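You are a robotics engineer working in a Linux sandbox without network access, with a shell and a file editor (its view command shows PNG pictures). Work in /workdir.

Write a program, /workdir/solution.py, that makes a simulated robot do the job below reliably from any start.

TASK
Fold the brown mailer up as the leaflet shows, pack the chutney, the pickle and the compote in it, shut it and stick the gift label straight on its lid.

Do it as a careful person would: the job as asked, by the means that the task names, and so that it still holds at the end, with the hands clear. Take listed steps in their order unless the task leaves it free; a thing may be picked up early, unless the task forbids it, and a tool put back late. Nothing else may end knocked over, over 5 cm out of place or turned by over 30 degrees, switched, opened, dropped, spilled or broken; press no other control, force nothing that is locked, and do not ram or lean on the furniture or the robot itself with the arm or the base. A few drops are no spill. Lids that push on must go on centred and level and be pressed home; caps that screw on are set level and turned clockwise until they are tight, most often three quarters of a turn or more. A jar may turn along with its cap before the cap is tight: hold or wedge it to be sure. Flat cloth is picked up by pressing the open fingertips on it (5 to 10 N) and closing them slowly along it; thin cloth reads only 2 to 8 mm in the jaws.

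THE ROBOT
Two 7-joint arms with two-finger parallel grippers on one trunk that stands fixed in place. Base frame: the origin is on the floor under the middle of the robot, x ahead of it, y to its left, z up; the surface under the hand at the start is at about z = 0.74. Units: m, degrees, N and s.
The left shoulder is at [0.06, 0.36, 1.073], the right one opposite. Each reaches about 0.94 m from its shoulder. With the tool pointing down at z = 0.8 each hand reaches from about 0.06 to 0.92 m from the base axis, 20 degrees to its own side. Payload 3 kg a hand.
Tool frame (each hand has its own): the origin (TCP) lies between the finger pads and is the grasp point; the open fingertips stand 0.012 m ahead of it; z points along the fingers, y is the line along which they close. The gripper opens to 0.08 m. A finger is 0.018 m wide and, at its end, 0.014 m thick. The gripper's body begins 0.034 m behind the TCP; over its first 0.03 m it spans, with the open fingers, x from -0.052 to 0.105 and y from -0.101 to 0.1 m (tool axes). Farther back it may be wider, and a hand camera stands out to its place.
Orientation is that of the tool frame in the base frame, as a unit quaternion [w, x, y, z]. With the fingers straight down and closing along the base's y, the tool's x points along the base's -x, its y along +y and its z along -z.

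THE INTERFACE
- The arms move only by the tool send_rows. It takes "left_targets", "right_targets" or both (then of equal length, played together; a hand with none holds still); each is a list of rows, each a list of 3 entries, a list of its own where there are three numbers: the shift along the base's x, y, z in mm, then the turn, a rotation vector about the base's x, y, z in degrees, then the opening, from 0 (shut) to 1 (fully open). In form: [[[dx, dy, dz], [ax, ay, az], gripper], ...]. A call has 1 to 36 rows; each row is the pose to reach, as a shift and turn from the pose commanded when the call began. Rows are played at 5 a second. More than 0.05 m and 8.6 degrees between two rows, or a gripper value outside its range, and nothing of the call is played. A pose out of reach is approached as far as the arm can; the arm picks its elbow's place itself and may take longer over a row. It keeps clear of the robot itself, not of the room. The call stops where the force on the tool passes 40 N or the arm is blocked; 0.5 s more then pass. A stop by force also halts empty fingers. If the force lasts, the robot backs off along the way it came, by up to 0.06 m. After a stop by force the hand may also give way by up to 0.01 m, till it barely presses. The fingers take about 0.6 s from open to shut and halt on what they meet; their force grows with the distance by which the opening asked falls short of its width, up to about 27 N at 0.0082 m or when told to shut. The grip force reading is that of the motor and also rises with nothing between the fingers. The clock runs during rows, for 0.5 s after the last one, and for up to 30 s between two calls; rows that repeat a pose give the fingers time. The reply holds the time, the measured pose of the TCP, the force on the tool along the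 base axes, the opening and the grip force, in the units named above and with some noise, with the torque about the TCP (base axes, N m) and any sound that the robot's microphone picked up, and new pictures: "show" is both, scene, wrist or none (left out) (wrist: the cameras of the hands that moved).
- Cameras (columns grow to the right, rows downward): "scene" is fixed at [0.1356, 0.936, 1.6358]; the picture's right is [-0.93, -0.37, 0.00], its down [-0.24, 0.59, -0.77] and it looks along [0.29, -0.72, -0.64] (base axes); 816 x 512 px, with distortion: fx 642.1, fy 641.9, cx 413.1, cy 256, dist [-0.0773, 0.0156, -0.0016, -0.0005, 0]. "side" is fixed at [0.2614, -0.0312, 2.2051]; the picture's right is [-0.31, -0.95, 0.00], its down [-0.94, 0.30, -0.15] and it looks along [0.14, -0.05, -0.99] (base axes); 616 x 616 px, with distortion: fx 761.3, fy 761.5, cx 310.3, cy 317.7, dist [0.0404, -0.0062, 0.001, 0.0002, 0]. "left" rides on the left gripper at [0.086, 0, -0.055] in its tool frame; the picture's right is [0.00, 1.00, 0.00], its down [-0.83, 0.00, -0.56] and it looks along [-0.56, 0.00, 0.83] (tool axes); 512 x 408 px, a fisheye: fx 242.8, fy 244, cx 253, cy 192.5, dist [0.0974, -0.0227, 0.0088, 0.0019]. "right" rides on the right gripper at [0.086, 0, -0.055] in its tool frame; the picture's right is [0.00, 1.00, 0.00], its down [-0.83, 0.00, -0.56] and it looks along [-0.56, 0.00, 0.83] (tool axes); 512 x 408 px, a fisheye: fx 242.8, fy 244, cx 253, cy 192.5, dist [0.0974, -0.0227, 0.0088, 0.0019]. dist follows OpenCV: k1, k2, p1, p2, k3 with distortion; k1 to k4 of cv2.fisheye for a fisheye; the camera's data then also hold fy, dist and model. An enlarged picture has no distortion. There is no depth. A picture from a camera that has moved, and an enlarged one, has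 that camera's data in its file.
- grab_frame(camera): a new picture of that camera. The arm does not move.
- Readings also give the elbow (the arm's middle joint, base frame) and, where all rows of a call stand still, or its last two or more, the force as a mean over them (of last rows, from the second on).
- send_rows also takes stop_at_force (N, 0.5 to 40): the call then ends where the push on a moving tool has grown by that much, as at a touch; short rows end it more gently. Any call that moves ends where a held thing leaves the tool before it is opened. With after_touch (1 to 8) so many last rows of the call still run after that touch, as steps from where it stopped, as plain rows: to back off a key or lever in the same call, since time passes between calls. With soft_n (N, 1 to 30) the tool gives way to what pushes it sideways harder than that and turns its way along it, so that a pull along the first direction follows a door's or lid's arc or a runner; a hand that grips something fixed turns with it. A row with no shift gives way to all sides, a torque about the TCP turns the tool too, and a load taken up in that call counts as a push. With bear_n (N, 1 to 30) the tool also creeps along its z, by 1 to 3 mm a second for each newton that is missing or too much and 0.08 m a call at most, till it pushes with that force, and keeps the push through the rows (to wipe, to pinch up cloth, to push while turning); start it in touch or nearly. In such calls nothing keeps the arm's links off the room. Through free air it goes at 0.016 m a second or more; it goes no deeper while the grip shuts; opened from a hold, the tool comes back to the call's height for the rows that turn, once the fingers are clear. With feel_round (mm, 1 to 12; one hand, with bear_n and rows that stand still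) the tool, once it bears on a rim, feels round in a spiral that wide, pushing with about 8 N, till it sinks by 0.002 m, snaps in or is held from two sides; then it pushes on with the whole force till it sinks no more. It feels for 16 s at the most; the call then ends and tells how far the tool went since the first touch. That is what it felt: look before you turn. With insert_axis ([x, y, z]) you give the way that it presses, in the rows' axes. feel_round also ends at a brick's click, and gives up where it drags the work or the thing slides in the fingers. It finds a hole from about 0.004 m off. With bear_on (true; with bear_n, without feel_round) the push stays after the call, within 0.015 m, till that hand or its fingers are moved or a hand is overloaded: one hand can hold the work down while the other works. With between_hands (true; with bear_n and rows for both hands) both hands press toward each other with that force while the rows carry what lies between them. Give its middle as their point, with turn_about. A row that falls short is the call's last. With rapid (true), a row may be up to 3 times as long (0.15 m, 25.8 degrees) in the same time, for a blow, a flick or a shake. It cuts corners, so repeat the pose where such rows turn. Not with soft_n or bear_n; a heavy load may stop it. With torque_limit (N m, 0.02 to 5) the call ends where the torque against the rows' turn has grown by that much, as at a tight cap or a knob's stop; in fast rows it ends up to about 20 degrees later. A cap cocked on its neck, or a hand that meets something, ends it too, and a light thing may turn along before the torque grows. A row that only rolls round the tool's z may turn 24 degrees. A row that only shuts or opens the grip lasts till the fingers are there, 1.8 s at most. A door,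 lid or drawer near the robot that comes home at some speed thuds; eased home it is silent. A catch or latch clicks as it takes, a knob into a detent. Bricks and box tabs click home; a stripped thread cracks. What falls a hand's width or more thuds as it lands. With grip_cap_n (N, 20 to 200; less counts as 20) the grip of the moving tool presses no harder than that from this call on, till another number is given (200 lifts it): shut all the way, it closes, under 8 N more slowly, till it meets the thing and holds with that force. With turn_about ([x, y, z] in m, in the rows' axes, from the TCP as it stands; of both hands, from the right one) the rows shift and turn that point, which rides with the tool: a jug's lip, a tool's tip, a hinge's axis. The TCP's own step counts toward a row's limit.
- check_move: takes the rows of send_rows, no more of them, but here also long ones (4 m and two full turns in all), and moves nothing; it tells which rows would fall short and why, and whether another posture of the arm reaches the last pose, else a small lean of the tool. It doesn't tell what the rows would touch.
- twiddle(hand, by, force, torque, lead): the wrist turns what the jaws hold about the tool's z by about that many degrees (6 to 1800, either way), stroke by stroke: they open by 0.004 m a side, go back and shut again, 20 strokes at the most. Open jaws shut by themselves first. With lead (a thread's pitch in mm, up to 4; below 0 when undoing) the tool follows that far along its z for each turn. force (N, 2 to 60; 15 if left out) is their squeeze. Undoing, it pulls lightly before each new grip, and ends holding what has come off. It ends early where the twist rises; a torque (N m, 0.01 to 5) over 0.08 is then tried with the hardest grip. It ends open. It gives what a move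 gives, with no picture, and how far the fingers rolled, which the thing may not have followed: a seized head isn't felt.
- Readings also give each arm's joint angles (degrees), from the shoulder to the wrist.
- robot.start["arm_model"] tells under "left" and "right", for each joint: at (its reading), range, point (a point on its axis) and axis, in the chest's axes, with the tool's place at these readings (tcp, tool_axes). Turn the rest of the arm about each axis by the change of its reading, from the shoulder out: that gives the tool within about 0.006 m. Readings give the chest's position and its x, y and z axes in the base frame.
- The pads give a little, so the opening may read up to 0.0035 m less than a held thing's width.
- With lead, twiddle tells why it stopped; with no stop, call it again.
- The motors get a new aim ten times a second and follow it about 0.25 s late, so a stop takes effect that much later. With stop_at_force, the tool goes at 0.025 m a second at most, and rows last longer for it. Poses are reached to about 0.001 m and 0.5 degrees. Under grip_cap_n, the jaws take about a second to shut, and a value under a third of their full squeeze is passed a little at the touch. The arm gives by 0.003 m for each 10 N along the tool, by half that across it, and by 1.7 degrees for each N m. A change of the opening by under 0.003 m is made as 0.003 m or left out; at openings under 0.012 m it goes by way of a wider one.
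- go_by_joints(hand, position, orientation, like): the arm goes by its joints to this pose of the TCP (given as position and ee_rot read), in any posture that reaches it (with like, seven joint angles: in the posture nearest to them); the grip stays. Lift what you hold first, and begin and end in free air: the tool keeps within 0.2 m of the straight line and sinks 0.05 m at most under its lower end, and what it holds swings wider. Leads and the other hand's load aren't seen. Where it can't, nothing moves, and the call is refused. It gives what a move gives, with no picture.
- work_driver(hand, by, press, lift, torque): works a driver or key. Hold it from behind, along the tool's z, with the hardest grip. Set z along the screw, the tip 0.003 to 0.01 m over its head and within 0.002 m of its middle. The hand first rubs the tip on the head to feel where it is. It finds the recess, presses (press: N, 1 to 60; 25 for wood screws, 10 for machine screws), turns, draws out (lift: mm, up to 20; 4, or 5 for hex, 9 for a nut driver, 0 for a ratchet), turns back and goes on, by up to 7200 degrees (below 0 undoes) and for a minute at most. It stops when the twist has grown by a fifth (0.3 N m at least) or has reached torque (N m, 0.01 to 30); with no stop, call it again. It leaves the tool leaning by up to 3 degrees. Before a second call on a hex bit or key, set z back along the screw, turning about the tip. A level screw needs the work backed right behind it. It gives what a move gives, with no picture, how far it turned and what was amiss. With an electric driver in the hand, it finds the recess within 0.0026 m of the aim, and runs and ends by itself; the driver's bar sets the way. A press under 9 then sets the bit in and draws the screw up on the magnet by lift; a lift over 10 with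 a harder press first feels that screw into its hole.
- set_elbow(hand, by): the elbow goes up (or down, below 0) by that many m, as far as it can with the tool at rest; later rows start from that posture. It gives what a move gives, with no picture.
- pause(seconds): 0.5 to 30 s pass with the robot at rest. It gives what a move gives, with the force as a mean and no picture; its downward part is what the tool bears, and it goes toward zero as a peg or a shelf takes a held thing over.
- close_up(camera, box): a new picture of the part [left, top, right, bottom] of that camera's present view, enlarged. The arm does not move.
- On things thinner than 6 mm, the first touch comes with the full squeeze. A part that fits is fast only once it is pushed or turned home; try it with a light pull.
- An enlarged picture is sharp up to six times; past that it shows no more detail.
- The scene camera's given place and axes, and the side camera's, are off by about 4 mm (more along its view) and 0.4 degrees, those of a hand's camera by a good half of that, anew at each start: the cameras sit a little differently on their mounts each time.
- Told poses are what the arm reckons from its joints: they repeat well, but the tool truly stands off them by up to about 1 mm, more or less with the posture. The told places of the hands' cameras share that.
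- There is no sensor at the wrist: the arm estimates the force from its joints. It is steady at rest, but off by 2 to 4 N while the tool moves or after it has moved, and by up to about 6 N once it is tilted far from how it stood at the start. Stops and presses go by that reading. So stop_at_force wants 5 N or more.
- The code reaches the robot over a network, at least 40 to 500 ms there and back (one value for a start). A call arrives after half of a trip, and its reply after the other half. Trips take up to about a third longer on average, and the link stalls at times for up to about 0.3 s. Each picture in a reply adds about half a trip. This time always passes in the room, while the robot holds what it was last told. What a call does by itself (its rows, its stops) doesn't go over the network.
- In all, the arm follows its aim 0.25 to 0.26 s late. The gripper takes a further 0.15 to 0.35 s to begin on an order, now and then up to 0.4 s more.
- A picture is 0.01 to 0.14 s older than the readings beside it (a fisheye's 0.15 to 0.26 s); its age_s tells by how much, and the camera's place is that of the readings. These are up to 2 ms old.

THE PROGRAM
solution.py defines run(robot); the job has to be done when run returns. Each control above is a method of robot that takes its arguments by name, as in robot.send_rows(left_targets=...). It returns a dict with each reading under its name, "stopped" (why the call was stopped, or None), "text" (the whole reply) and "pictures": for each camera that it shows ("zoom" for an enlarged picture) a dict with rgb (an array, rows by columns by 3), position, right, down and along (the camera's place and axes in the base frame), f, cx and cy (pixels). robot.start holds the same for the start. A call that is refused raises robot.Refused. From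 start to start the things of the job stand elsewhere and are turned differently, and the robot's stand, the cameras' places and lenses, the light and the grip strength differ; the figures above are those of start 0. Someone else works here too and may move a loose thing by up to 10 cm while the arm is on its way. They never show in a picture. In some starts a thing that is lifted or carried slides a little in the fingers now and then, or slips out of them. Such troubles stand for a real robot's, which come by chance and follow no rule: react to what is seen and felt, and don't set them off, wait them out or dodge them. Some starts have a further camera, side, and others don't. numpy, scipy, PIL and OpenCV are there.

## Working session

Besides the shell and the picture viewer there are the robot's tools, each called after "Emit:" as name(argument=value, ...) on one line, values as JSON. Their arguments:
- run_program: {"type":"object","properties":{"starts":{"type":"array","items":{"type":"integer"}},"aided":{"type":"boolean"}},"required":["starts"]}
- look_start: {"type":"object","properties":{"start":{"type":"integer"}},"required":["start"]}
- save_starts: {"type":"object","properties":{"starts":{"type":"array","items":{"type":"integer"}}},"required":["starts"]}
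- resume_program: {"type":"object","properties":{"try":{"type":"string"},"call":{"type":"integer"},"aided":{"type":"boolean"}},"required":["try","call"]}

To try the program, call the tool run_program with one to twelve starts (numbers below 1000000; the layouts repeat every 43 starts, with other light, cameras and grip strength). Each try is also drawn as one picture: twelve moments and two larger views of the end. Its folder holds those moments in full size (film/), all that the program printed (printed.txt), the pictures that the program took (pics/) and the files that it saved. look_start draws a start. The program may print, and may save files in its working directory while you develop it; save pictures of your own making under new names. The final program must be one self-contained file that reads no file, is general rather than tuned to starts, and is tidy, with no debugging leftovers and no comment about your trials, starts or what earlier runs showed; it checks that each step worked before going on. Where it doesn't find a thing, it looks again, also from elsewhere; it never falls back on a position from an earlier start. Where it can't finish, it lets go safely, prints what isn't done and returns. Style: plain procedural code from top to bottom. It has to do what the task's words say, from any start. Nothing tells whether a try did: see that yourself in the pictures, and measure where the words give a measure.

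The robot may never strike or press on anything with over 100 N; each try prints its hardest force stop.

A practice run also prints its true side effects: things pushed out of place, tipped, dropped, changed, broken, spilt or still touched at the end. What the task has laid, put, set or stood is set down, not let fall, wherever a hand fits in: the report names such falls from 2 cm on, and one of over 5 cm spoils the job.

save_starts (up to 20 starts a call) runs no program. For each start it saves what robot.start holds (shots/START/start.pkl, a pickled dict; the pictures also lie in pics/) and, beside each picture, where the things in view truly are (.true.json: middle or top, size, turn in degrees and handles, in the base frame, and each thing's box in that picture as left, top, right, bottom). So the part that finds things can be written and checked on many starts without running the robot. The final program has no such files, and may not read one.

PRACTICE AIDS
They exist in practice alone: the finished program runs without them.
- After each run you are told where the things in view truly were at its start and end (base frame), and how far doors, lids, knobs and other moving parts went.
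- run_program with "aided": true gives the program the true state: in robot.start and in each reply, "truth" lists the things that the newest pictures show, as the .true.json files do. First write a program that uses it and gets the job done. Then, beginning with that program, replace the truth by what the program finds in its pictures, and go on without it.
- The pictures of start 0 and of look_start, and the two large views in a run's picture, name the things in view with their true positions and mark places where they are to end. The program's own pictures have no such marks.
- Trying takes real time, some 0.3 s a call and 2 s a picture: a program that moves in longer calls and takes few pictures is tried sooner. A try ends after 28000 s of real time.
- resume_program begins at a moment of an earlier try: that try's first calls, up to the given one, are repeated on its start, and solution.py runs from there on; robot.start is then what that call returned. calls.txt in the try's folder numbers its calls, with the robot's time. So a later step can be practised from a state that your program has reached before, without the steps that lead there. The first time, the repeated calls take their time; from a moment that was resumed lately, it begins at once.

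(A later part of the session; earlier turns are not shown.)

```bash
cd /workdir; cat src/p2_vision.py src/p2b_things.py src/p4_place.py
```

```text
# ---------------------------------------------------------------- seeing the mailer

def make_view(hand, picture):
    """A hand camera's picture with its pixels sorted into card (+1), table or floor (-1) and the rest (0)."""
    rgb = picture['rgb'].astype(np.float32) + 4
    shell = rgb[385:400, 200:300].mean((0, 1))  # the hand's white shell gives the camera's colour cast
    white = S['white'].setdefault(hand, shell)
    red, green, blue = np.log(cv2.GaussianBlur(rgb, (0, 0), 0.8) / white).transpose(2, 0, 1)
    warmth, yellowness = red - blue, 2 * green - red - blue
    card, floor = (warmth > 0.22) & (yellowness > 0.02), (warmth > 0.22) & (yellowness < -0.02)
    table = warmth < -0.12
    return {'hand': hand, 'rgb': rgb, 'white': white, 'brownness': warmth + 2 * yellowness, 'table': table,
            'kind': card.astype(np.float32) - (table | floor), 'lens': picture,
            'at': np.array(picture['position']) * 1000,
            'axes': np.array([picture['right'], picture['down'], picture['along']]).T}


def pixels(view, points, mount=None):
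    """Fisheye projection; `mount` is the camera's shift and turn off its told place."""
    mount = S['mount'][view['hand']] if mount is None else mount
    lens = view['lens']
    x, y, z = np.moveaxis(((points - view['at']) @ view['axes'] - mount[:3]) @ turn(mount[3:]), -1, 0)
    radius = np.hypot(x, y) + 1e-9
    angle = np.minimum(np.arctan2(radius, z), 1.7)
    scale = angle * np.polyval([*lens['dist'][::-1], 1], angle ** 2) / radius
    return np.stack([lens['cx'] + lens['f'] * x * scale, lens['cy'] + lens['fy'] * y * scale], -1)


def sample(image, places, outside=0):
    places = places.astype(np.float32)
    return cv2.remap(image, places[..., 0], places[..., 1], cv2.INTER_LINEAR, borderValue=(outside,) * 3)


def fill_panels(shape, outlines):
    """Mask of the panels, given the projected marks of one or more of their faces."""
    mask = np.zeros(shape, np.uint8)
    for outline in outlines:
        for number in range(len(PANELS)):
            cv2.fillPoly(mask, [np.round(outline[MARK_PANEL == number] * 16).astype(np.int32)], 1, shift=4)
    return mask


def model_mask(view, place, folds):
    faces = [pixels(view, folded(MARK_POINT + (0, 0, z), MARK_PANEL, place, folds)) for z in (0, 1.5, 3)]
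    return fill_panels(view['kind'].shape, faces), faces


def find_edges(view, place, folds, reach):
    """Match the model's silhouette with the card's edges within `reach` pixels of it.

    Gives the blank's points, their panels, the edge normals, the pixels found, and how many
    silhouette points lay in clear view.
    """
    mask, (lower, middle, upper) = model_mask(view, place, folds)
    ahead = pixels(view, folded(MARK_POINT + MARK_DIRECTION + (0, 0, 1.5), MARK_PANEL, place, folds)) - middle
    normal = ahead[:, ::-1] * (1, -1) / (np.linalg.norm(ahead, axis=1, keepdims=True) + 1e-9)
    normal = np.vstack([normal, -normal])
    mark = np.tile(np.arange(len(middle)), 2)
    on_top = ((upper - lower)[mark] * normal).sum(1) > 0
    start = np.where(on_top[:, None], upper[mark], lower[mark])

    def profile(image, offsets, outside=0):
        return sample(image, start[:, None] + normal[:, None] * offsets[..., None], outside)

    free = profile(mask.astype(np.float32), vec(2, 3.5, 5), 1).max(1) < 0.3
    mark, on_top, start, normal = mark[free], on_top[free], start[free], normal[free]
    if len(mark) == 0:
        return np.zeros((0, 3)), mark, normal, start, 0
    offsets = np.arange(-reach, reach + 0.1, 0.5)
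    inside, outside = (profile(view['kind'], offsets + d) for d in (-2.5, 2.5))
    drop = profile(view['brownness'], offsets - 1) - profile(view['brownness'], offsets + 1)
    score = np.where((inside > 0.7) & (outside < 0.1), drop * (1 - 0.3 * abs(offsets) / reach), 0)
    rough = offsets[score.argmax(1)]
    # The background's share of each pixel, which the card's shading doesn't change, gives the edge finely.
    colours = profile(view['rgb'], rough[:, None] + np.arange(-3.75, 4, 0.5), 1)
    card = colours[:, :3].mean(1, keepdims=True)
    foreign = colours - card * (colours * card).sum(2, keepdims=True) / (card ** 2).sum(2, keepdims=True)
    ground = foreign[:, -3:].mean(1, keepdims=True)
    share = (foreign[:, 3:-3] * ground).sum(2) / np.maximum((ground ** 2).sum(2), 1)
    found = start + normal * (rough + 2.5 - 0.5 * share.clip(-0.2, 1.2).sum(1))[:, None]
    good = score.max(1) > 0.12
    in_view = good | (abs(profile(view['kind'], vec(-3, 3))) > 0.7).all(1)
    points = MARK_POINT[mark] + np.outer(on_top, (0, 0, 3))
    return points[good], MARK_PANEL[mark][good], normal[good], found[good], in_view.sum()


def fit_mailer(views, slack, calibrate=False):
    """Fit the mailer's place, the folds named in `slack` (name: spread) and maybe the camera mounts.

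    Gives the place, the folds, the mounts, the number of edge points that agree and their share.
    """
    names = list(slack)
    first = np.r_[S['place'], [S['folds'][name] for name in names], np.zeros(12 * calibrate)]
    spread = np.r_[3, 3, 1.5, list(slack.values()), ([2.5] * 3 + [0.3] * 3) * 2 * calibrate]

    def unpack(values):
        mounts = dict(zip(HANDS, values[-12:].reshape(2, 6))) if calibrate else S['mount']
        return values[:3], {**S['folds'], **dict(zip(names, values[3:]))}, mounts

    def misses(values):
        place, folds, mounts = unpack(values)
        return np.concatenate([((pixels(view, folded(points, panel, place, folds), mounts[view['hand']]) - found)
                                * normal).sum(1) for view, (points, panel, normal, found, _) in zip(views, edges)])

    values = first.copy()
    for reach in (12, 7, 4, 3):
        place, folds, S['mount'] = unpack(values.copy())
        edges = [find_edges(view, place, folds, reach) for view in views]
        for softness in (reach / 2, reach / 4, reach / 5):
            miss = misses(values)
            slope = np.array([misses(values + step) - miss for step in np.eye(len(values)) * 0.01]).T / 0.01
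            weight = 0.3 / (1 + (miss / softness) ** 2) ** 2
            values = values - np.linalg.solve(slope.T * weight @ slope + np.diag(spread ** -2.0),
                                              slope.T @ (weight * miss) + (values - first) / spread ** 2)
    agree = (abs(misses(values)) < 1.5).sum()
    return (*unpack(values), agree, agree / max(sum(edge[4] for edge in edges), 1))


def scan_fold(views, name):
    """The angle of one fold at which the model covers most card and least background."""
    def cover(angle):
        return sum((model_mask(view, S['place'], {**S['folds'], name: angle})[0] * view['kind']).sum()
                   for view in views) - 40 * abs(angle - S['folds'][name]) ** 0.5

    return max(np.r_[S['folds'][name], 0:100:9], key=cover)


def plan_grid(centre, half, cell):
    """World points of a square grid on the table; rows run along x and columns along y."""
    steps = np.arange(-half, half + 1e-6, cell)
    x, y = np.meshgrid(centre[0] + steps, centre[1] + steps, indexing='ij')
    return np.stack([x, y, np.full_like(x, TABLE)], -1)


def search_mailer(views, reach, swing):
    """The place within `reach` mm and `swing` degrees where the mailer's shadow on the table fits best."""
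    cell, half = 4, 440
    x, y, yaw = S['place']
    grid = plan_grid((x, y), half + reach, cell)
    seen = [sample(view['kind'], pixels(view, grid)) for view in views]
    best = (-np.inf,)
    for trial in yaw + np.arange(-swing, swing + 1, 3):
        marks = folded(MARK_POINT, MARK_PANEL, (x, y, trial), S['folds'])
        score = 0
        for view, image in zip(views, seen):
            height = view['at'][2] - TABLE
            stretch = height / np.maximum(view['at'][2] - marks[:, 2:], 0.3 * height)
            shadow = view['at'][:2] + (marks - view['at'])[:, :2] * stretch - (x, y)
            mask = fill_panels((2 * half // cell + 1,) * 2, [(shadow[:, ::-1] + half) / cell]).astype(np.float32)
            score = score + cv2.matchTemplate(image, mask - cv2.blur(mask, (11, 11)), cv2.TM_CCORR)
        row, column = np.unravel_index(score.argmax(), score.shape)
        best = max(best, (score.max(), x + row * cell - reach, y + column * cell - reach, trial))
    return vec(*best[1:])


# ---------------------------------------------------------------- seeing the other things

JARS = ('chutney', 'pickle', 'compote')
JAR_HEIGHT, JAR_RADIUS = 45, 26
LABEL_HEIGHT, LABEL_LENGTH, LABEL_WIDTH = 75, 114, 76


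def disc(radius):
    return cv2.getStructuringElement(cv2.MORPH_ELLIPSE, (2 * int(radius) + 1,) * 2)


def white_patches(view, grid, cell, area):
    """White outlines of about this area on a level grid, and the grid's log colours as shares of white."""
    red, green, blue = np.log(sample(view['rgb'], pixels(view, grid), 4) / view['white']).transpose(2, 0, 1)
    whiteness = cv2.morphologyEx(np.minimum(red + 0.1, 2 * blue - red), cv2.MORPH_CLOSE, disc(3 / cell))
    outlines = [outline for level in (-0.5, -0.7, -0.3, -0.9, -0.1, 0.1, -1.1, 0.3) for outline in
                cv2.findContours((whiteness > level).astype(np.uint8), cv2.RETR_LIST, cv2.CHAIN_APPROX_NONE)[0]
                if abs(cv2.contourArea(outline) * cell ** 2 / area - 1) < 0.4]
    return outlines, red, green, blue


def find_jars(view, centre=(600, 100), half=600, cell=2, height=JAR_HEIGHT):
    """(x, y, hue) of each jar top: a white disc in a coloured ring. Hue 0 is red, 60 yellow."""
    grid = plan_grid(centre, half, cell) + (0, 0, height)
    outlines, red, green, blue = white_patches(view, grid, cell, 1050)
    directions = along(np.arange(0, 360, 10)).T / cell
    jars = []
    for outline in outlines:
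        middle, axes, _ = cv2.fitEllipse(outline)
        place = grid[0, 0, :2] + vec(*middle[::-1]) * cell
        if min(axes) < 0.85 * max(axes) or any(np.linalg.norm(jar[:2] - place) < JAR_RADIUS for jar in jars):
            continue
        if (sample(red - blue, (middle + directions * 22)[None]) > 0.4).mean() > 0.7:
            r, g, b = (np.median(np.exp(sample(colour, (middle + directions * 20)[None])))
                       for colour in (red, green, blue))
            jars.append(vec(*place, np.degrees(np.arctan2(3 ** 0.5 * (g - b), 2 * r - g - b))))
    return jars


def find_label(view, centre=(600, -100), half=600, cell=2, height=LABEL_HEIGHT):
    """(x, y, yaw) of a white rectangle of the label's size on a darker ground, or None."""
    grid = plan_grid(centre, half, cell) + (0, 0, height)
    outlines, _, _, blue = white_patches(view, grid, cell, LABEL_LENGTH * LABEL_WIDTH)
    for outline in outlines:
        body = cv2.morphologyEx(cv2.fillPoly(np.zeros(blue.shape, np.uint8), [outline], 1), cv2.MORPH_OPEN,
                                disc(12 / cell))
        if not body.any():
            continue
        (column, row), sides, angle = cv2.minAreaRect(cv2.findNonZero(body))
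        around = cv2.dilate(body, disc(14 / cell)) > cv2.dilate(body, disc(6 / cell))
        if (abs(np.sort(sides) * cell - (LABEL_WIDTH, LABEL_LENGTH)).max() < 9
                and np.median(blue[body > 0]) - np.median(blue[around]) > 0.6):
            yaw = (-angle + (90 if sides[0] > sides[1] else 0) + 90) % 180 - 90
            return vec(*(grid[0, 0, :2] + vec(row, column) * cell), yaw)
    return None


# ---------------------------------------------------------------- surveying the table

MAP_CENTRE, MAP_HALF, MAP_CELL = (600, 0), 850, 5
SURVEY = ((430, 200, 15), (450, 350, 20), (570, 280, 0),  # x, y and tilt of the hands; the first three always
          (520, 170, 15), (500, 430, 15), (640, 380, 5), (640, 180, 10))


def agreed(sightings, count):
    """The `count` places that most sightings agree on, each seen at least twice."""
    places = []
    while sightings and len(places) < count:
        groups = [[other for other in sightings if np.linalg.norm(other[:2] - one[:2]) < 16] for one in sightings]
        group = max(groups[::-1], key=len)
        if len(group) < 2:
            break
        places.append(np.median(group, 0))
        sightings = [one for one in sightings if np.linalg.norm(one[:2] - places[-1][:2]) > 40]
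    return places


def view_from(x, y, tilt):
    move_both({hand: [(vec(x, side * y, TABLE + 340), ry(tilt) @ DOWN, 80)] for hand, side in SIDE.items()},
              speed=220)
    return look(*HANDS)


def calibrate_cameras():
    """Look at the flat blank with the hands turned two ways, which shows how their cameras sit."""
    for _ in range(3):
        x, y, _ = S['place']
        views = []
        for height, yaw in ((280, 0), (280, 90), (140, 90), (140, 0)):
            move_both({hand: [(vec(max(x, 430), y + side * 165, TABLE + height), rz(-side * yaw) @ DOWN, 80)]
                       for hand, side in SIDE.items()}, speed=220)
            views += look(*HANDS)
        S['place'] = search_mailer(views[-2:], 120, 45)
        S['place'], _, S['mount'], _, share = fit_mailer(views, {}, calibrate=True)
        if share > 0.85:
            return views
        S['mount'] = {hand: np.zeros(6) for hand in HANDS}
    raise RuntimeError('the mailer is not found')


def survey():
    """Find the mailer, the jars and the label, and map the free part of the table."""
    views = [make_view(hand, S['last']['pictures'][hand]) for hand in HANDS]
    views += [view for spot in SURVEY[:3] for view in view_from(*spot)]
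    S['place'] = search_mailer(views, 320, 90)
    close_views = calibrate_cameras()
    for further in SURVEY[3:] + (None,):
        jars = agreed([jar for view in views for jar in find_jars(view)], 3)
        label = agreed([label for label in map(find_label, views) if label is not None], 1)
        if len(jars) == 3 and label:
            break
        if further is None:
            raise RuntimeError('a jar or the label is not found')
        views += view_from(*further)
    S['jars'] = dict(zip(('compote', 'chutney', 'pickle'), sorted(jars, key=lambda jar: jar[2])))
    S['label'] = label[0]
    map_table(views + close_views)


def map_cells(points):
    """Column and row in the table's map."""
    return (points[..., 1::-1] - MAP_CENTRE[::-1] + MAP_HALF) / MAP_CELL


def map_table(views):
    """Maps of the distance to what stands fixed on the table, and of the distance from its edge."""
    grid = plan_grid(MAP_CENTRE, MAP_HALF, MAP_CELL)
    bare = np.zeros(grid.shape[:2], np.uint8)
    for view in views:
        places = pixels(view, grid)
        lit = sample(view['rgb'], places)[..., 2] > 0.25 * view['white'][2]
        bare |= (sample(view['table'].astype(np.float32), places) > 0.5) & lit & (places[..., 1] < 245)  # clear of the fingers
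    patches = cv2.findContours(cv2.morphologyEx(bare, cv2.MORPH_OPEN, disc(8)), cv2.RETR_EXTERNAL,
                               cv2.CHAIN_APPROX_SIMPLE)[0]
    corners = np.vstack([patch for patch in patches if cv2.contourArea(patch) * MAP_CELL ** 2 > 200 ** 2])
    top = cv2.fillPoly(bare * 0, [cv2.convexHull(corners)], 1)
    blank = map_cells(to_world(MARK_POINT))
    loose = cv2.dilate(fill_panels(bare.shape, [blank]), disc(1))
    for jar in S['jars'].values():
        cv2.circle(loose, map_cells(jar).round().astype(int), 9, 1, -1)
    fixed = cv2.morphologyEx(top & (1 - (bare | loose)), cv2.MORPH_OPEN, disc(4))
    feeder = to_world([(x, y, 0) for x, y in mirrored([(-57, 40), (-34, 60), (86, 60)])], S['label'])
    cv2.fillPoly(fixed, [map_cells(feeder).round().astype(np.int32)], 1)
    for name, region in (('clearance', 1 - fixed), ('inland', top)):
        S[name] = (cv2.distanceTransform(region, cv2.DIST_L2, 5)
                   - cv2.distanceTransform(1 - region, cv2.DIST_L2, 5)) * MAP_CELL


def shortfall(name, points, wanted):
    """By how much each row of world points fails to keep the wanted distance in this map."""
    return np.maximum(wanted - sample(S[name], map_cells(points)), 0).max(-1)


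def rectangle(x_low, x_high, y_low, y_high):
    return [(x, y, 0) for x in np.linspace(x_low, x_high, 12) for y in np.linspace(y_low, y_high, 12)]


def placing_trouble(places):
    """How far the flat blank at these places comes too near an obstacle or hangs over the table's edge."""
    return (shortfall('clearance', np.array([to_world(MARK_POINT[::3], place) for place in places]), 20)
            + shortfall('inland', np.array([to_world(rectangle(-67, 67, -177, 177), place) for place in places]), 5))


def wrist_reach(hand, x, y, places):
    """Level distance from the shoulder to a wrist at this point beside the mailer, for each of its places."""
    return from_shoulder(hand, [to_world((x, SIDE[hand] * y, 0), place) for place in places])


def choose_workplace():
    """A place square to the robot with room for both hands round the blank and for the jars on its left."""
    places = np.array([(x, y, 0) for x in range(380, 541, 5) for y in range(-100, 281, 10)], float)
    hands = rectangle(-140, 110, -400, 345) + rectangle(-200, 145, -260, 260) + rectangle(145, 250, 0, 220)
    trouble = (placing_trouble(places) + shortfall('clearance', np.array([to_world(hands, p) for p in places]), 15)
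               + shortfall('inland', np.array([to_world([(200, 320, 0)], place) for place in places]), 45))
    cramped = sum(np.maximum(350 - wrist_reach(hand, -92, y, places), 0) ** 2 for hand in HANDS for y in (110, 230))
    stretched = np.maximum(wrist_reach('left', 296, 105, places) - 725, 0) ** 2
    return places[np.argmin(4 * trouble + cramped / 500 + stretched / 200 + (places[:, 1] / 80) ** 2)]


def plan_slide(goal):
    """Places by which the blank slides to the goal without brushing anything."""
    def route(via):
        return np.vstack([np.linspace(S['place'], via, 7), np.linspace(via, goal, 7)[1:]])

    def cost(places):
        return placing_trouble(places).sum() + 0.1 * np.linalg.norm(np.diff(places, axis=0) * (1, 1, 3), axis=1).sum()

    return min((route((S['place'] + goal) / 2 + (x, y, (goal - S['place'])[2] * part))
                for x in (0, -30, 30, -60) for y in (0, -50, 50) for part in (0, -0.5, 0.5)), key=cost)


def in_the_way(points, route):
    """Whether jars at these points would hinder the blank on its route or the left hand at the route's end."""
    x, y, _ = to_box(points, route[-1]).T
    swept = np.vstack([to_world(MARK_POINT[::4], place) for place in route])
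    near = np.array([np.linalg.norm(swept - point, axis=1).min() < 55 for point in points])
    return near | (y < 385) & (x < 145) | (y < 295)


def parking_spot(name, route):
    spots = to_world([(x, y, 0) for x in range(-40, 400, 15) for y in range(300, 560, 15)], route[-1])
    others = np.array([jar[:2] for other, jar in S['jars'].items() if other != name])
    crowding = np.maximum(90 - np.linalg.norm(spots[:, None, :2] - others, axis=2).min(1), 0)
    trouble = (100 * in_the_way(spots, route) + crowding + shortfall('clearance', spots[:, None], 80)
               + shortfall('inland', spots[:, None], 55))
    return spots[np.argmin(10 * trouble + np.linalg.norm(spots - to_world((120, 330, 0), route[-1]), axis=1))]
```

```bash
cd /workdir; cat src/p5_clear.py src/p6_fold.py
```

```text
# ---------------------------------------------------------------- making room

GRIP_HEIGHT = 30  # of the fingertips over a jar's foot


def jar_pose(place, height, yaw, opening):
    return vec(*place[:2], TABLE + height + 12), rz(yaw) @ DOWN, opening


def holds_jar():
    return abs(gap('left') - 2 * JAR_RADIUS) < 6


def spot_jars():
    """Update the jars' places from the left hand's camera; gives the names of those seen."""
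    seen = find_jars(look('left')[0], S['left'][0], 240, 1)
    pairs = sorted((np.linalg.norm((jar - known) / (70, 70, 6)), name, number)
                   for name, known in S['jars'].items() for number, jar in enumerate(seen))
    matched = {}
    for distance, name, number in pairs:
        if distance < 3.5 and name not in matched and number not in matched.values():
            matched[name] = number
            S['jars'][name] = vec(*seen[number][:2], S['jars'][name][2])
    return matched


def grip_yaw(name, place):
    """The hand's yaw, near the box's, that keeps the open fingers clear of the other jars."""
    def room(yaw):
        fingers = [place[:2] + along(yaw + 90) * reach for reach in (-47, 47)]
        return min([np.linalg.norm(finger - jar[:2]) for finger in fingers
                    for other, jar in S['jars'].items() if other != name] + [52]) - 0.03 * abs(yaw)

    return max(range(-75, 76, 15), key=room)


def pick_jar(name):
    """Take a jar by its sides with the left hand and lift it a little; gives the hand's yaw."""
    for shift in ((0, 0), (0, 0), (-70, 0), (0, 90), (70, 0), (0, 0), (0, -40), (0, 0)):
        aim = S['jars'][name][:2]
        yaw = grip_yaw(name, aim)
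        hover('left', jar_pose(aim + shift, 130, yaw, 80))
        if name not in spot_jars() or np.linalg.norm(S['jars'][name][:2] - aim - shift) > 20:
            continue
        place = S['jars'][name]
        if move('left', jar_pose(place, 70, yaw, 80), jar_pose(place, GRIP_HEIGHT, yaw, 80), speed=100):
            set_jaws('left', 0)
            if holds_jar() and rise('left', 15) and holds_jar():
                return yaw
        set_jaws('left', 80)
    raise RuntimeError(f'the {name} could not be picked up')


def set_jar_down(place, floor, yaw, opening):
    """Lower the held jar till it stands, and let go; False if it was lost before."""
    move('left', jar_pose(place, floor + GRIP_HEIGHT + 12, yaw, 0), speed=100)
    move('left', jar_pose(place, floor + GRIP_HEIGHT - 1, yaw, 0), speed=20)
    held = holds_jar()
    set_jaws('left', opening)
    return held


def park_jar(name, route):
    for _ in range(3):
        pick_jar(name)
        spot = parking_spot(name, route)
        yaw = grip_yaw(name, spot)
        hover('left', jar_pose(spot, 90, yaw, 0), 100)
        if not holds_jar():
            S['jars'][name][:2] = measured('left')[0][:2]
            continue
        S['jars'][name][:2] = spot[:2]
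        if set_jar_down(spot, 0, yaw, 80):
            return
    raise RuntimeError(f'the {name} could not be moved aside')


def slide_blank(route):
    """Press a fingertip on each side wall and slide the blank along the route."""
    def tips(height):
        return {hand: [pose_at((0, side * 150, height))] for hand, side in SIDE.items()}

    move_both(tips(8))
    S['unloaded'] = {hand: force(hand)[2] for hand in HANDS}
    move_both(tips(0), speed=15)
    for hand in HANDS:
        press_down(hand, 12)
    held = {hand: (to_box(S[hand][0]), rz(-S['place'][2]) @ S[hand][1]) for hand in HANDS}
    move_both({hand: [(to_world(point, place), rz(place[2]) @ rotation, 0) for place in route[1:]]
               for hand, (point, rotation) in held.items()}, speed=45)
    S['place'] = vec(*(measured('left')[0] + measured('right')[0])[:2] / 2, route[-1][2])


def view_blank():
    for poses in ({hand: [shifted(S[hand], (0, 0, max(TABLE + 150 - S[hand][0][2], 0)))] for hand in HANDS},
                  {hand: [pose_at((0, side * 150, 150))] for hand, side in SIDE.items()}):
        move_both(poses, speed=220)
    observe(HANDS)


def make_room():
    """Move the jars that are in the way, then slide the blank to where both hands can work on it."""
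    goal = choose_workplace()
    for _ in range(8):
        route = plan_slide(goal)
        hindering = [name for name, jar in S['jars'].items() if in_the_way(vec(*jar[:2], TABLE)[None], route)[0]]
        if hindering:
            hover('right', (vec(450, -330, TABLE + 220), DOWN, 80))
            for name in hindering:
                park_jar(name, route)
        expected = S['place']
        view_blank()
        if np.linalg.norm(S['place'] - expected) > 15:
            continue
        if (abs(S['place'] - goal) < (8, 12, 2.5)).all():
            return
        slide_blank(plan_slide(goal))
        view_blank()
    raise RuntimeError('the mailer could not be slid to a free place')


# ---------------------------------------------------------------- folding the tray

def finger_pose(hand, x, y, z, opening, lean=0, finger=1):
    """Put the inner face of the outer (1) or inner (-1) fingertip at a point; y and lean count outward."""
    side = SIDE[hand]
    return pose_at((x, side * y, z), rx(-side * lean) @ DOWN, opening, (0, finger * side * opening / 2, 12))


def underside(angle, length):
    """A point on the underside of a raised flap, outward and upward from its crease."""
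    return vec(0, 1.5) + length * along(angle) + 1.5 * along(angle - 90)


def hold_flat(hand):
    """Keep the blank pressed down with both open fingertips; they are set anew if it has moved."""
    side = SIDE[hand]
    y, lean = (160, 18) if S['folds'][hand + ' inner'] > 10 else (215, 12)
    for _ in range(4):
        pose = pose_at((0, side * y, 3), rx(-side * lean) @ rz(-90 * side) @ DOWN, 80)
        if np.linalg.norm(S[hand][0] - pose[0]) < 13:
            press_down(hand, 26)
            return
        hover(OTHER[hand], finger_pose(OTHER[hand], 0, 200, 135, 80, finger=0))
        hover(hand, pose)
        move(hand, shifted(pose, (0, 0, 7)))
        touch_down(hand, pose, 26)
        observe([OTHER[hand]])
    raise RuntimeError('the blank could not be held down')


def lift_flap(hand, x, crease, length, bite):
    """Raise a flat flap by friction: a pad pushes on its edge and carries that up along its arc."""
    def pad(out, up, lean=3.5):
        return finger_pose(hand, x, crease + out, up, 80, lean)

    hover(hand, pad(length + 8, 7))
    move(hand, pad(length + 8, 7))
    if move(hand, pad(length + 6, 0.2), pad(length - bite, 0.2), speed=25):
        arc = [pad(*((length - bite) * along(angle) + (0, 0.2))) for angle in range(6, 67, 6)]
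        move(hand, *arc, pad(*(length * along(66) + 6)), pad(length + 6, length * sin(66), 10))


def bend_flap(hand, x, crease, length, farthest, last_lean, last_opening):
    """Get a finger behind a raised flap and lay the flap over, so that it stays bent."""
    def pad(point, lean=20, opening=80):
        return finger_pose(hand, x, crease + point[0], point[1], opening, lean)

    def over(angle):
        return pad(underside(angle, np.interp(angle, (70, 110), (length - 12, 50))),
                   np.interp(angle, (70, 130), (20, last_lean)), np.interp(angle, (90, 130), (80, last_opening)))

    hover(hand, pad((length + 10, 9)))
    move(hand, pad((length + 10, 9)))
    scoop = [pad(underside(angle, length) - np.interp(angle, (20, 65), (17, 12)) * along(70))
             for angle in np.arange(20, 66, 7.5)]
    if move(hand, *scoop, *map(over, [*range(75, farthest - 8, 10), farthest - 6, farthest - 3, farthest]), dwell=1):
        move(hand, *map(over, range(farthest - 10, 70, -12)), pad((40, 60)))


def inspect(hand, x, y, **expected):
    """Look down on the mailer from above a point; the folds named should have come to these angles."""
    hover(hand, finger_pose(hand, x, y, 135, 80, finger=0))
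    S['folds'].update(expected)
    observe([hand], *expected)


def crease_flaps(hand):
    """Stand this side's ears up and start its inner wall, while the other hand holds the blank."""
    for name, x, crease, length, enough in ((hand + ' back ear', 92, 105, 62, 80),
                                            (hand + ' front ear', -92, 105, 62, 80),
                                            (hand + ' inner', 0, 184.5, 66, 18)):
        for attempt in range(6):
            hold_flat(OTHER[hand])
            if S['folds'][name] < 18:
                lift_flap(hand, x, crease, length, 4 + attempt % 3)
                inspect(hand, max(x, -40), crease + 40, **{name: 29})
            else:
                bend_flap(hand, x, crease, length, 176, 12, 30)
                inspect(hand, max(x, -40), crease + 60, **{name: 91})
            if S['folds'][name] > enough:
                break
        else:
            raise RuntimeError(f'the {name} flap could not be creased')


def ear_pose(hand, way, wall, lean, opening, away=0):
    """Pinch pose on an upright ear of the back (way 1) or front (-1) wall, which is raised by `wall`."""
    out, up = vec(66.5, 1.5) + 50 * along(wall) + 42 * along(wall + 90) + away * along(90 - lean)
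    return pose_at((way * out, SIDE[hand] * 105, up), ry(way * lean) @ DOWN, opening, (0, 0, 0))


def raise_wall(hand, name, lean, sweep, keep=False):
    """Pinch the wall's ear and turn with it. Unless told to keep it, ease it back and let go."""
    way, start = (1 if name == 'back' else -1), S['folds'][name]

    def pinch(wall, opening=0, away=0):
        return ear_pose(hand, way, wall, lean - (wall - start), opening, away)

    hover(hand, pinch(start, 40, 35))
    move(hand, pinch(start, 40, 35), pinch(start, 40))
    set_jaws(hand, 0, 4)
    raised = gap(hand) > 1.2 and move(hand, *map(pinch, np.linspace(start, start + sweep, 9)[1:]))
    if raised and keep:
        return True
    if raised:
        move(hand, *map(pinch, np.linspace(start + sweep, 0.565 * (start + sweep) - 6, 5)[1:]))
    set_jaws(hand, 40, 2)
    move(hand, (S[hand][0] - 45 * S[hand][1][:, 2], S[hand][1], 40))
    return False


def crease_front_wall():
    """Bend the front wall up in strokes till it stays high enough for a finger to drag it."""
    for _ in range(5):
        hold_flat('left')
        start = S['folds']['front']
        sweep = min(87 - start, 64)
        raise_wall('right', 'front', sweep - 52, sweep)
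        inspect('right', -40, 175, front=0.565 * (start + sweep) - 9)
        if S['folds']['front'] > 33:
            return
    raise RuntimeError('the front wall could not be creased')


def stand_back_wall():
    """Raise the back wall in strokes, as the hand can turn only so far; the last one keeps hold."""
    for _ in range(6):
        hold_flat('right')
        start = S['folds']['back']
        if start < 22:
            raise_wall('left', 'back', 50 + start / 8, 56)
        elif raise_wall('left', 'back', 56, 95 - start, keep=True):
            S['folds']['back'] = 91
            return
        hover('left', finger_pose('left', 20, 280, 135, 80, finger=0))
        S['folds']['back'] = 0.565 * (start + 52) - 12
        observe(HANDS, 'back')
    raise RuntimeError('the back wall could not be raised')


def prong_pose(x, z, opening=55):
    """The right hand's fingers lie across the right ears; (x, z) is the front finger's lower inner edge."""
    return pose_at((x, -105, z), rx(78) @ rz(-90) @ DOWN, opening, (-9.5, -opening / 2, 3))


def front_ear_top(wall):
    """Where a finger lying on the front ear's upper corner touches it."""
    def edge(part):
        out, up = (64 - 13.5 * part) * along(wall) + (37.5 + 24.5 * part) * along(wall + 90)
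        return vec(-66.5 - out, 1.5 + up)

    return edge(0.32) if wall < 61 else edge(0) + (9, 0)


def hold_both_walls():
    """Drag the front wall up by its ear with one finger; the other finger lands on the back ear."""
    inspect('right', -40, 200, front=S['folds']['front'])
    start = S['folds']['front']
    above = prong_pose(*front_ear_top(start) + (0, 25))
    go_by_joints('right', shifted(above, (0, -70, 110)), 10)
    move('right', shifted(above, (0, 0, 30)), above)
    move('right', prong_pose(*front_ear_top(start) - (0, 5.5)), speed=30)
    move('right', *(prong_pose(*front_ear_top(wall) - (0, 5.5)) for wall in np.linspace(start, 90, 9)[1:]), speed=60)
    move('right', prong_pose(*front_ear_top(90) + (5, -6.5), 47), dwell=3)
    set_jaws('left', 40)
    move('left', shifted(S['left'], (0, 0, 35)), pose_at((-5, 125, 120), DOWN, 40))
    inspect('left', -20, 270, front=91, back=91)
    if min(S['folds']['front'], S['folds']['back']) < 85:
        raise RuntimeError('the front and back walls do not stay up')


def side_wall_point(outer, inner, length):
    """A point on the inner wall, given the directions of the outer and the inner wall."""
    return (vec(108.5, 1.5) + 69 * along(outer) + 7 * along(outer + 0.13 * (inner - outer))
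            + length * along(inner))


def raise_side_wall(hand):
    """Pinch the upright inner wall and carry it up, which creases the outer wall."""
    def pinch(outer, opening=0):
        lean = np.interp(outer, (0, 40), (4, -10))
        return finger_pose(hand, 0, *side_wall_point(outer, 90 - lean, 44), opening, lean, 0)

    hover(hand, pinch(0, 50))
    move(hand, pinch(0, 50))
    set_jaws(hand, 0, 4)
    if gap(hand) > 1.2:
        move(hand, *map(pinch, [*np.linspace(0, 88, 8)[1:], 75, 60, 45]))
    set_jaws(hand, 50, 2)


def roll_in(hand):
    """With one finger behind the inner wall and one on the ridge, roll the wall over the ears."""
    def behind(outer, inner, length):
        return side_wall_point(outer, inner, length) + 1.5 * along(inner - 90)

    def claw(outer, inner, length):
        point = behind(outer, inner, length)
        span = vec(108.5, 0) + underside(outer, 73) - point
        lean = max(0, np.degrees(np.arcsin(10 / np.linalg.norm(span)) - np.arctan2(span[1], span[0])))
        return finger_pose(hand, 0, *point, span @ along(-lean), lean, -1)

    ready = finger_pose(hand, 0, 195, 100, 66, 40, -1)
    hover(hand, ready)
    return (move(hand, ready, *(finger_pose(hand, 0, *behind(44, inner, 50), 66, 40, -1)
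                                for inner in (100, 115, 130, 146)), claw(48, 148, 48), dwell=2)
            and move(hand, claw(65, 158, 48), claw(80, 170, 48), claw(88, 185, 48))
            and move(hand, claw(90, 205, 46), claw(90, 225, 46), claw(90, 243, 50), speed=60))


def latch(hand):
    """Press the ridge down with the palm while a finger draws the tabs along the base into their slots."""
    def astride(y, z, opening):
        return finger_pose(hand, 0, y, z, opening, finger=0)

    S['clicks'] = 0
    move(hand, astride(99, 34, 22), astride(100, 34, 18), astride(101, 34, 14), speed=15, dwell=3)
    set_jaws(hand, 60, 2)
    move(hand, astride(122, 33, 60), astride(122, 28, 58), astride(120, 24, 56), astride(118, 21, 50), speed=25)
    for opening in (40, 34, 30, 26, 22, 18, 14):
        move(hand, astride(118, 21, opening), dwell=2)
        if S['clicks'] > 1 or gap(hand) > opening + 2.3:
            break
    move(hand, astride(118, 14.5, opening), speed=12, dwell=1)
    if S['clicks'] < 2:  # a hard pull jams the wall against the ears
        move(hand, astride(118, 20, opening + 3.5), dwell=2)
        move(hand, astride(117, 14, opening + 3.5), speed=12, dwell=1)
    move(hand, astride(tip_of(hand)[1] * SIDE[hand], 31, 44), dwell=2)
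    rise(hand, 80)
    return S['clicks'] > 1


def fold_side(hand):
    """Crease the side's inner and outer wall, roll them over the ears and latch them."""
    outer, ridge, inner = (hand + ' ' + name for name in ('outer', 'ridge', 'inner'))
    for _ in range(8):
        if S['folds'][outer] > 30:
            latched = roll_in(hand) and latch(hand)
            S['folds'].update({ridge: 90, inner: 90} if latched else {ridge: 34, inner: 76})
            inspect(hand, -20, 270, **{outer: 90 if latched else 51})
            if S['folds'][outer] > 84:
                S['locked'] += [outer, ridge, inner, hand + ' front ear', hand + ' back ear', 'front', 'back']
                S['folds'].update(dict.fromkeys(S['locked'], 90))
                return
        elif S['folds'][inner] > 50:
            raise_side_wall(hand)
            S['folds'][inner] = 55
            inspect(hand, -20, 270, **{outer: 37})
        else:
            bend_flap(hand, 0, 184.5, 66, 150, 25, 80)
            inspect(hand, -20, 270, **{inner: 72})
    raise RuntimeError(f'the {hand} wall did not latch')


def hold_left_ridge():
    def palm(y, z):
        return pose_at((0, y, z), rx(-12) @ DOWN, 80, (0, -30, -35))

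    hover('left', palm(107, 82), 150)
    move('left', palm(107, 82))
    move('left', palm(114, 76), speed=25)
    touch_down('left', palm(114, 72), 14)


def crease_blank():
    for hand in HANDS:
        crease_flaps(hand)
    crease_front_wall()


def stand_walls():
    stand_back_wall()
    hold_both_walls()


def fold_left():
    fold_side('left')
    move('right', shifted(S['right'], (0, 0, 15), 60), shifted(S['right'], (0, -70, 130), 60))
    go_by_joints('right', finger_pose('right', -20, 270, 170, 80, finger=0))
    observe(['right'])


def fold_right():
    hold_left_ridge()
    observe(['right'])
    fold_side('right')
    move('left', shifted(S['left'], (0, -7, 12)))
    inspect('left', -20, 270)
```

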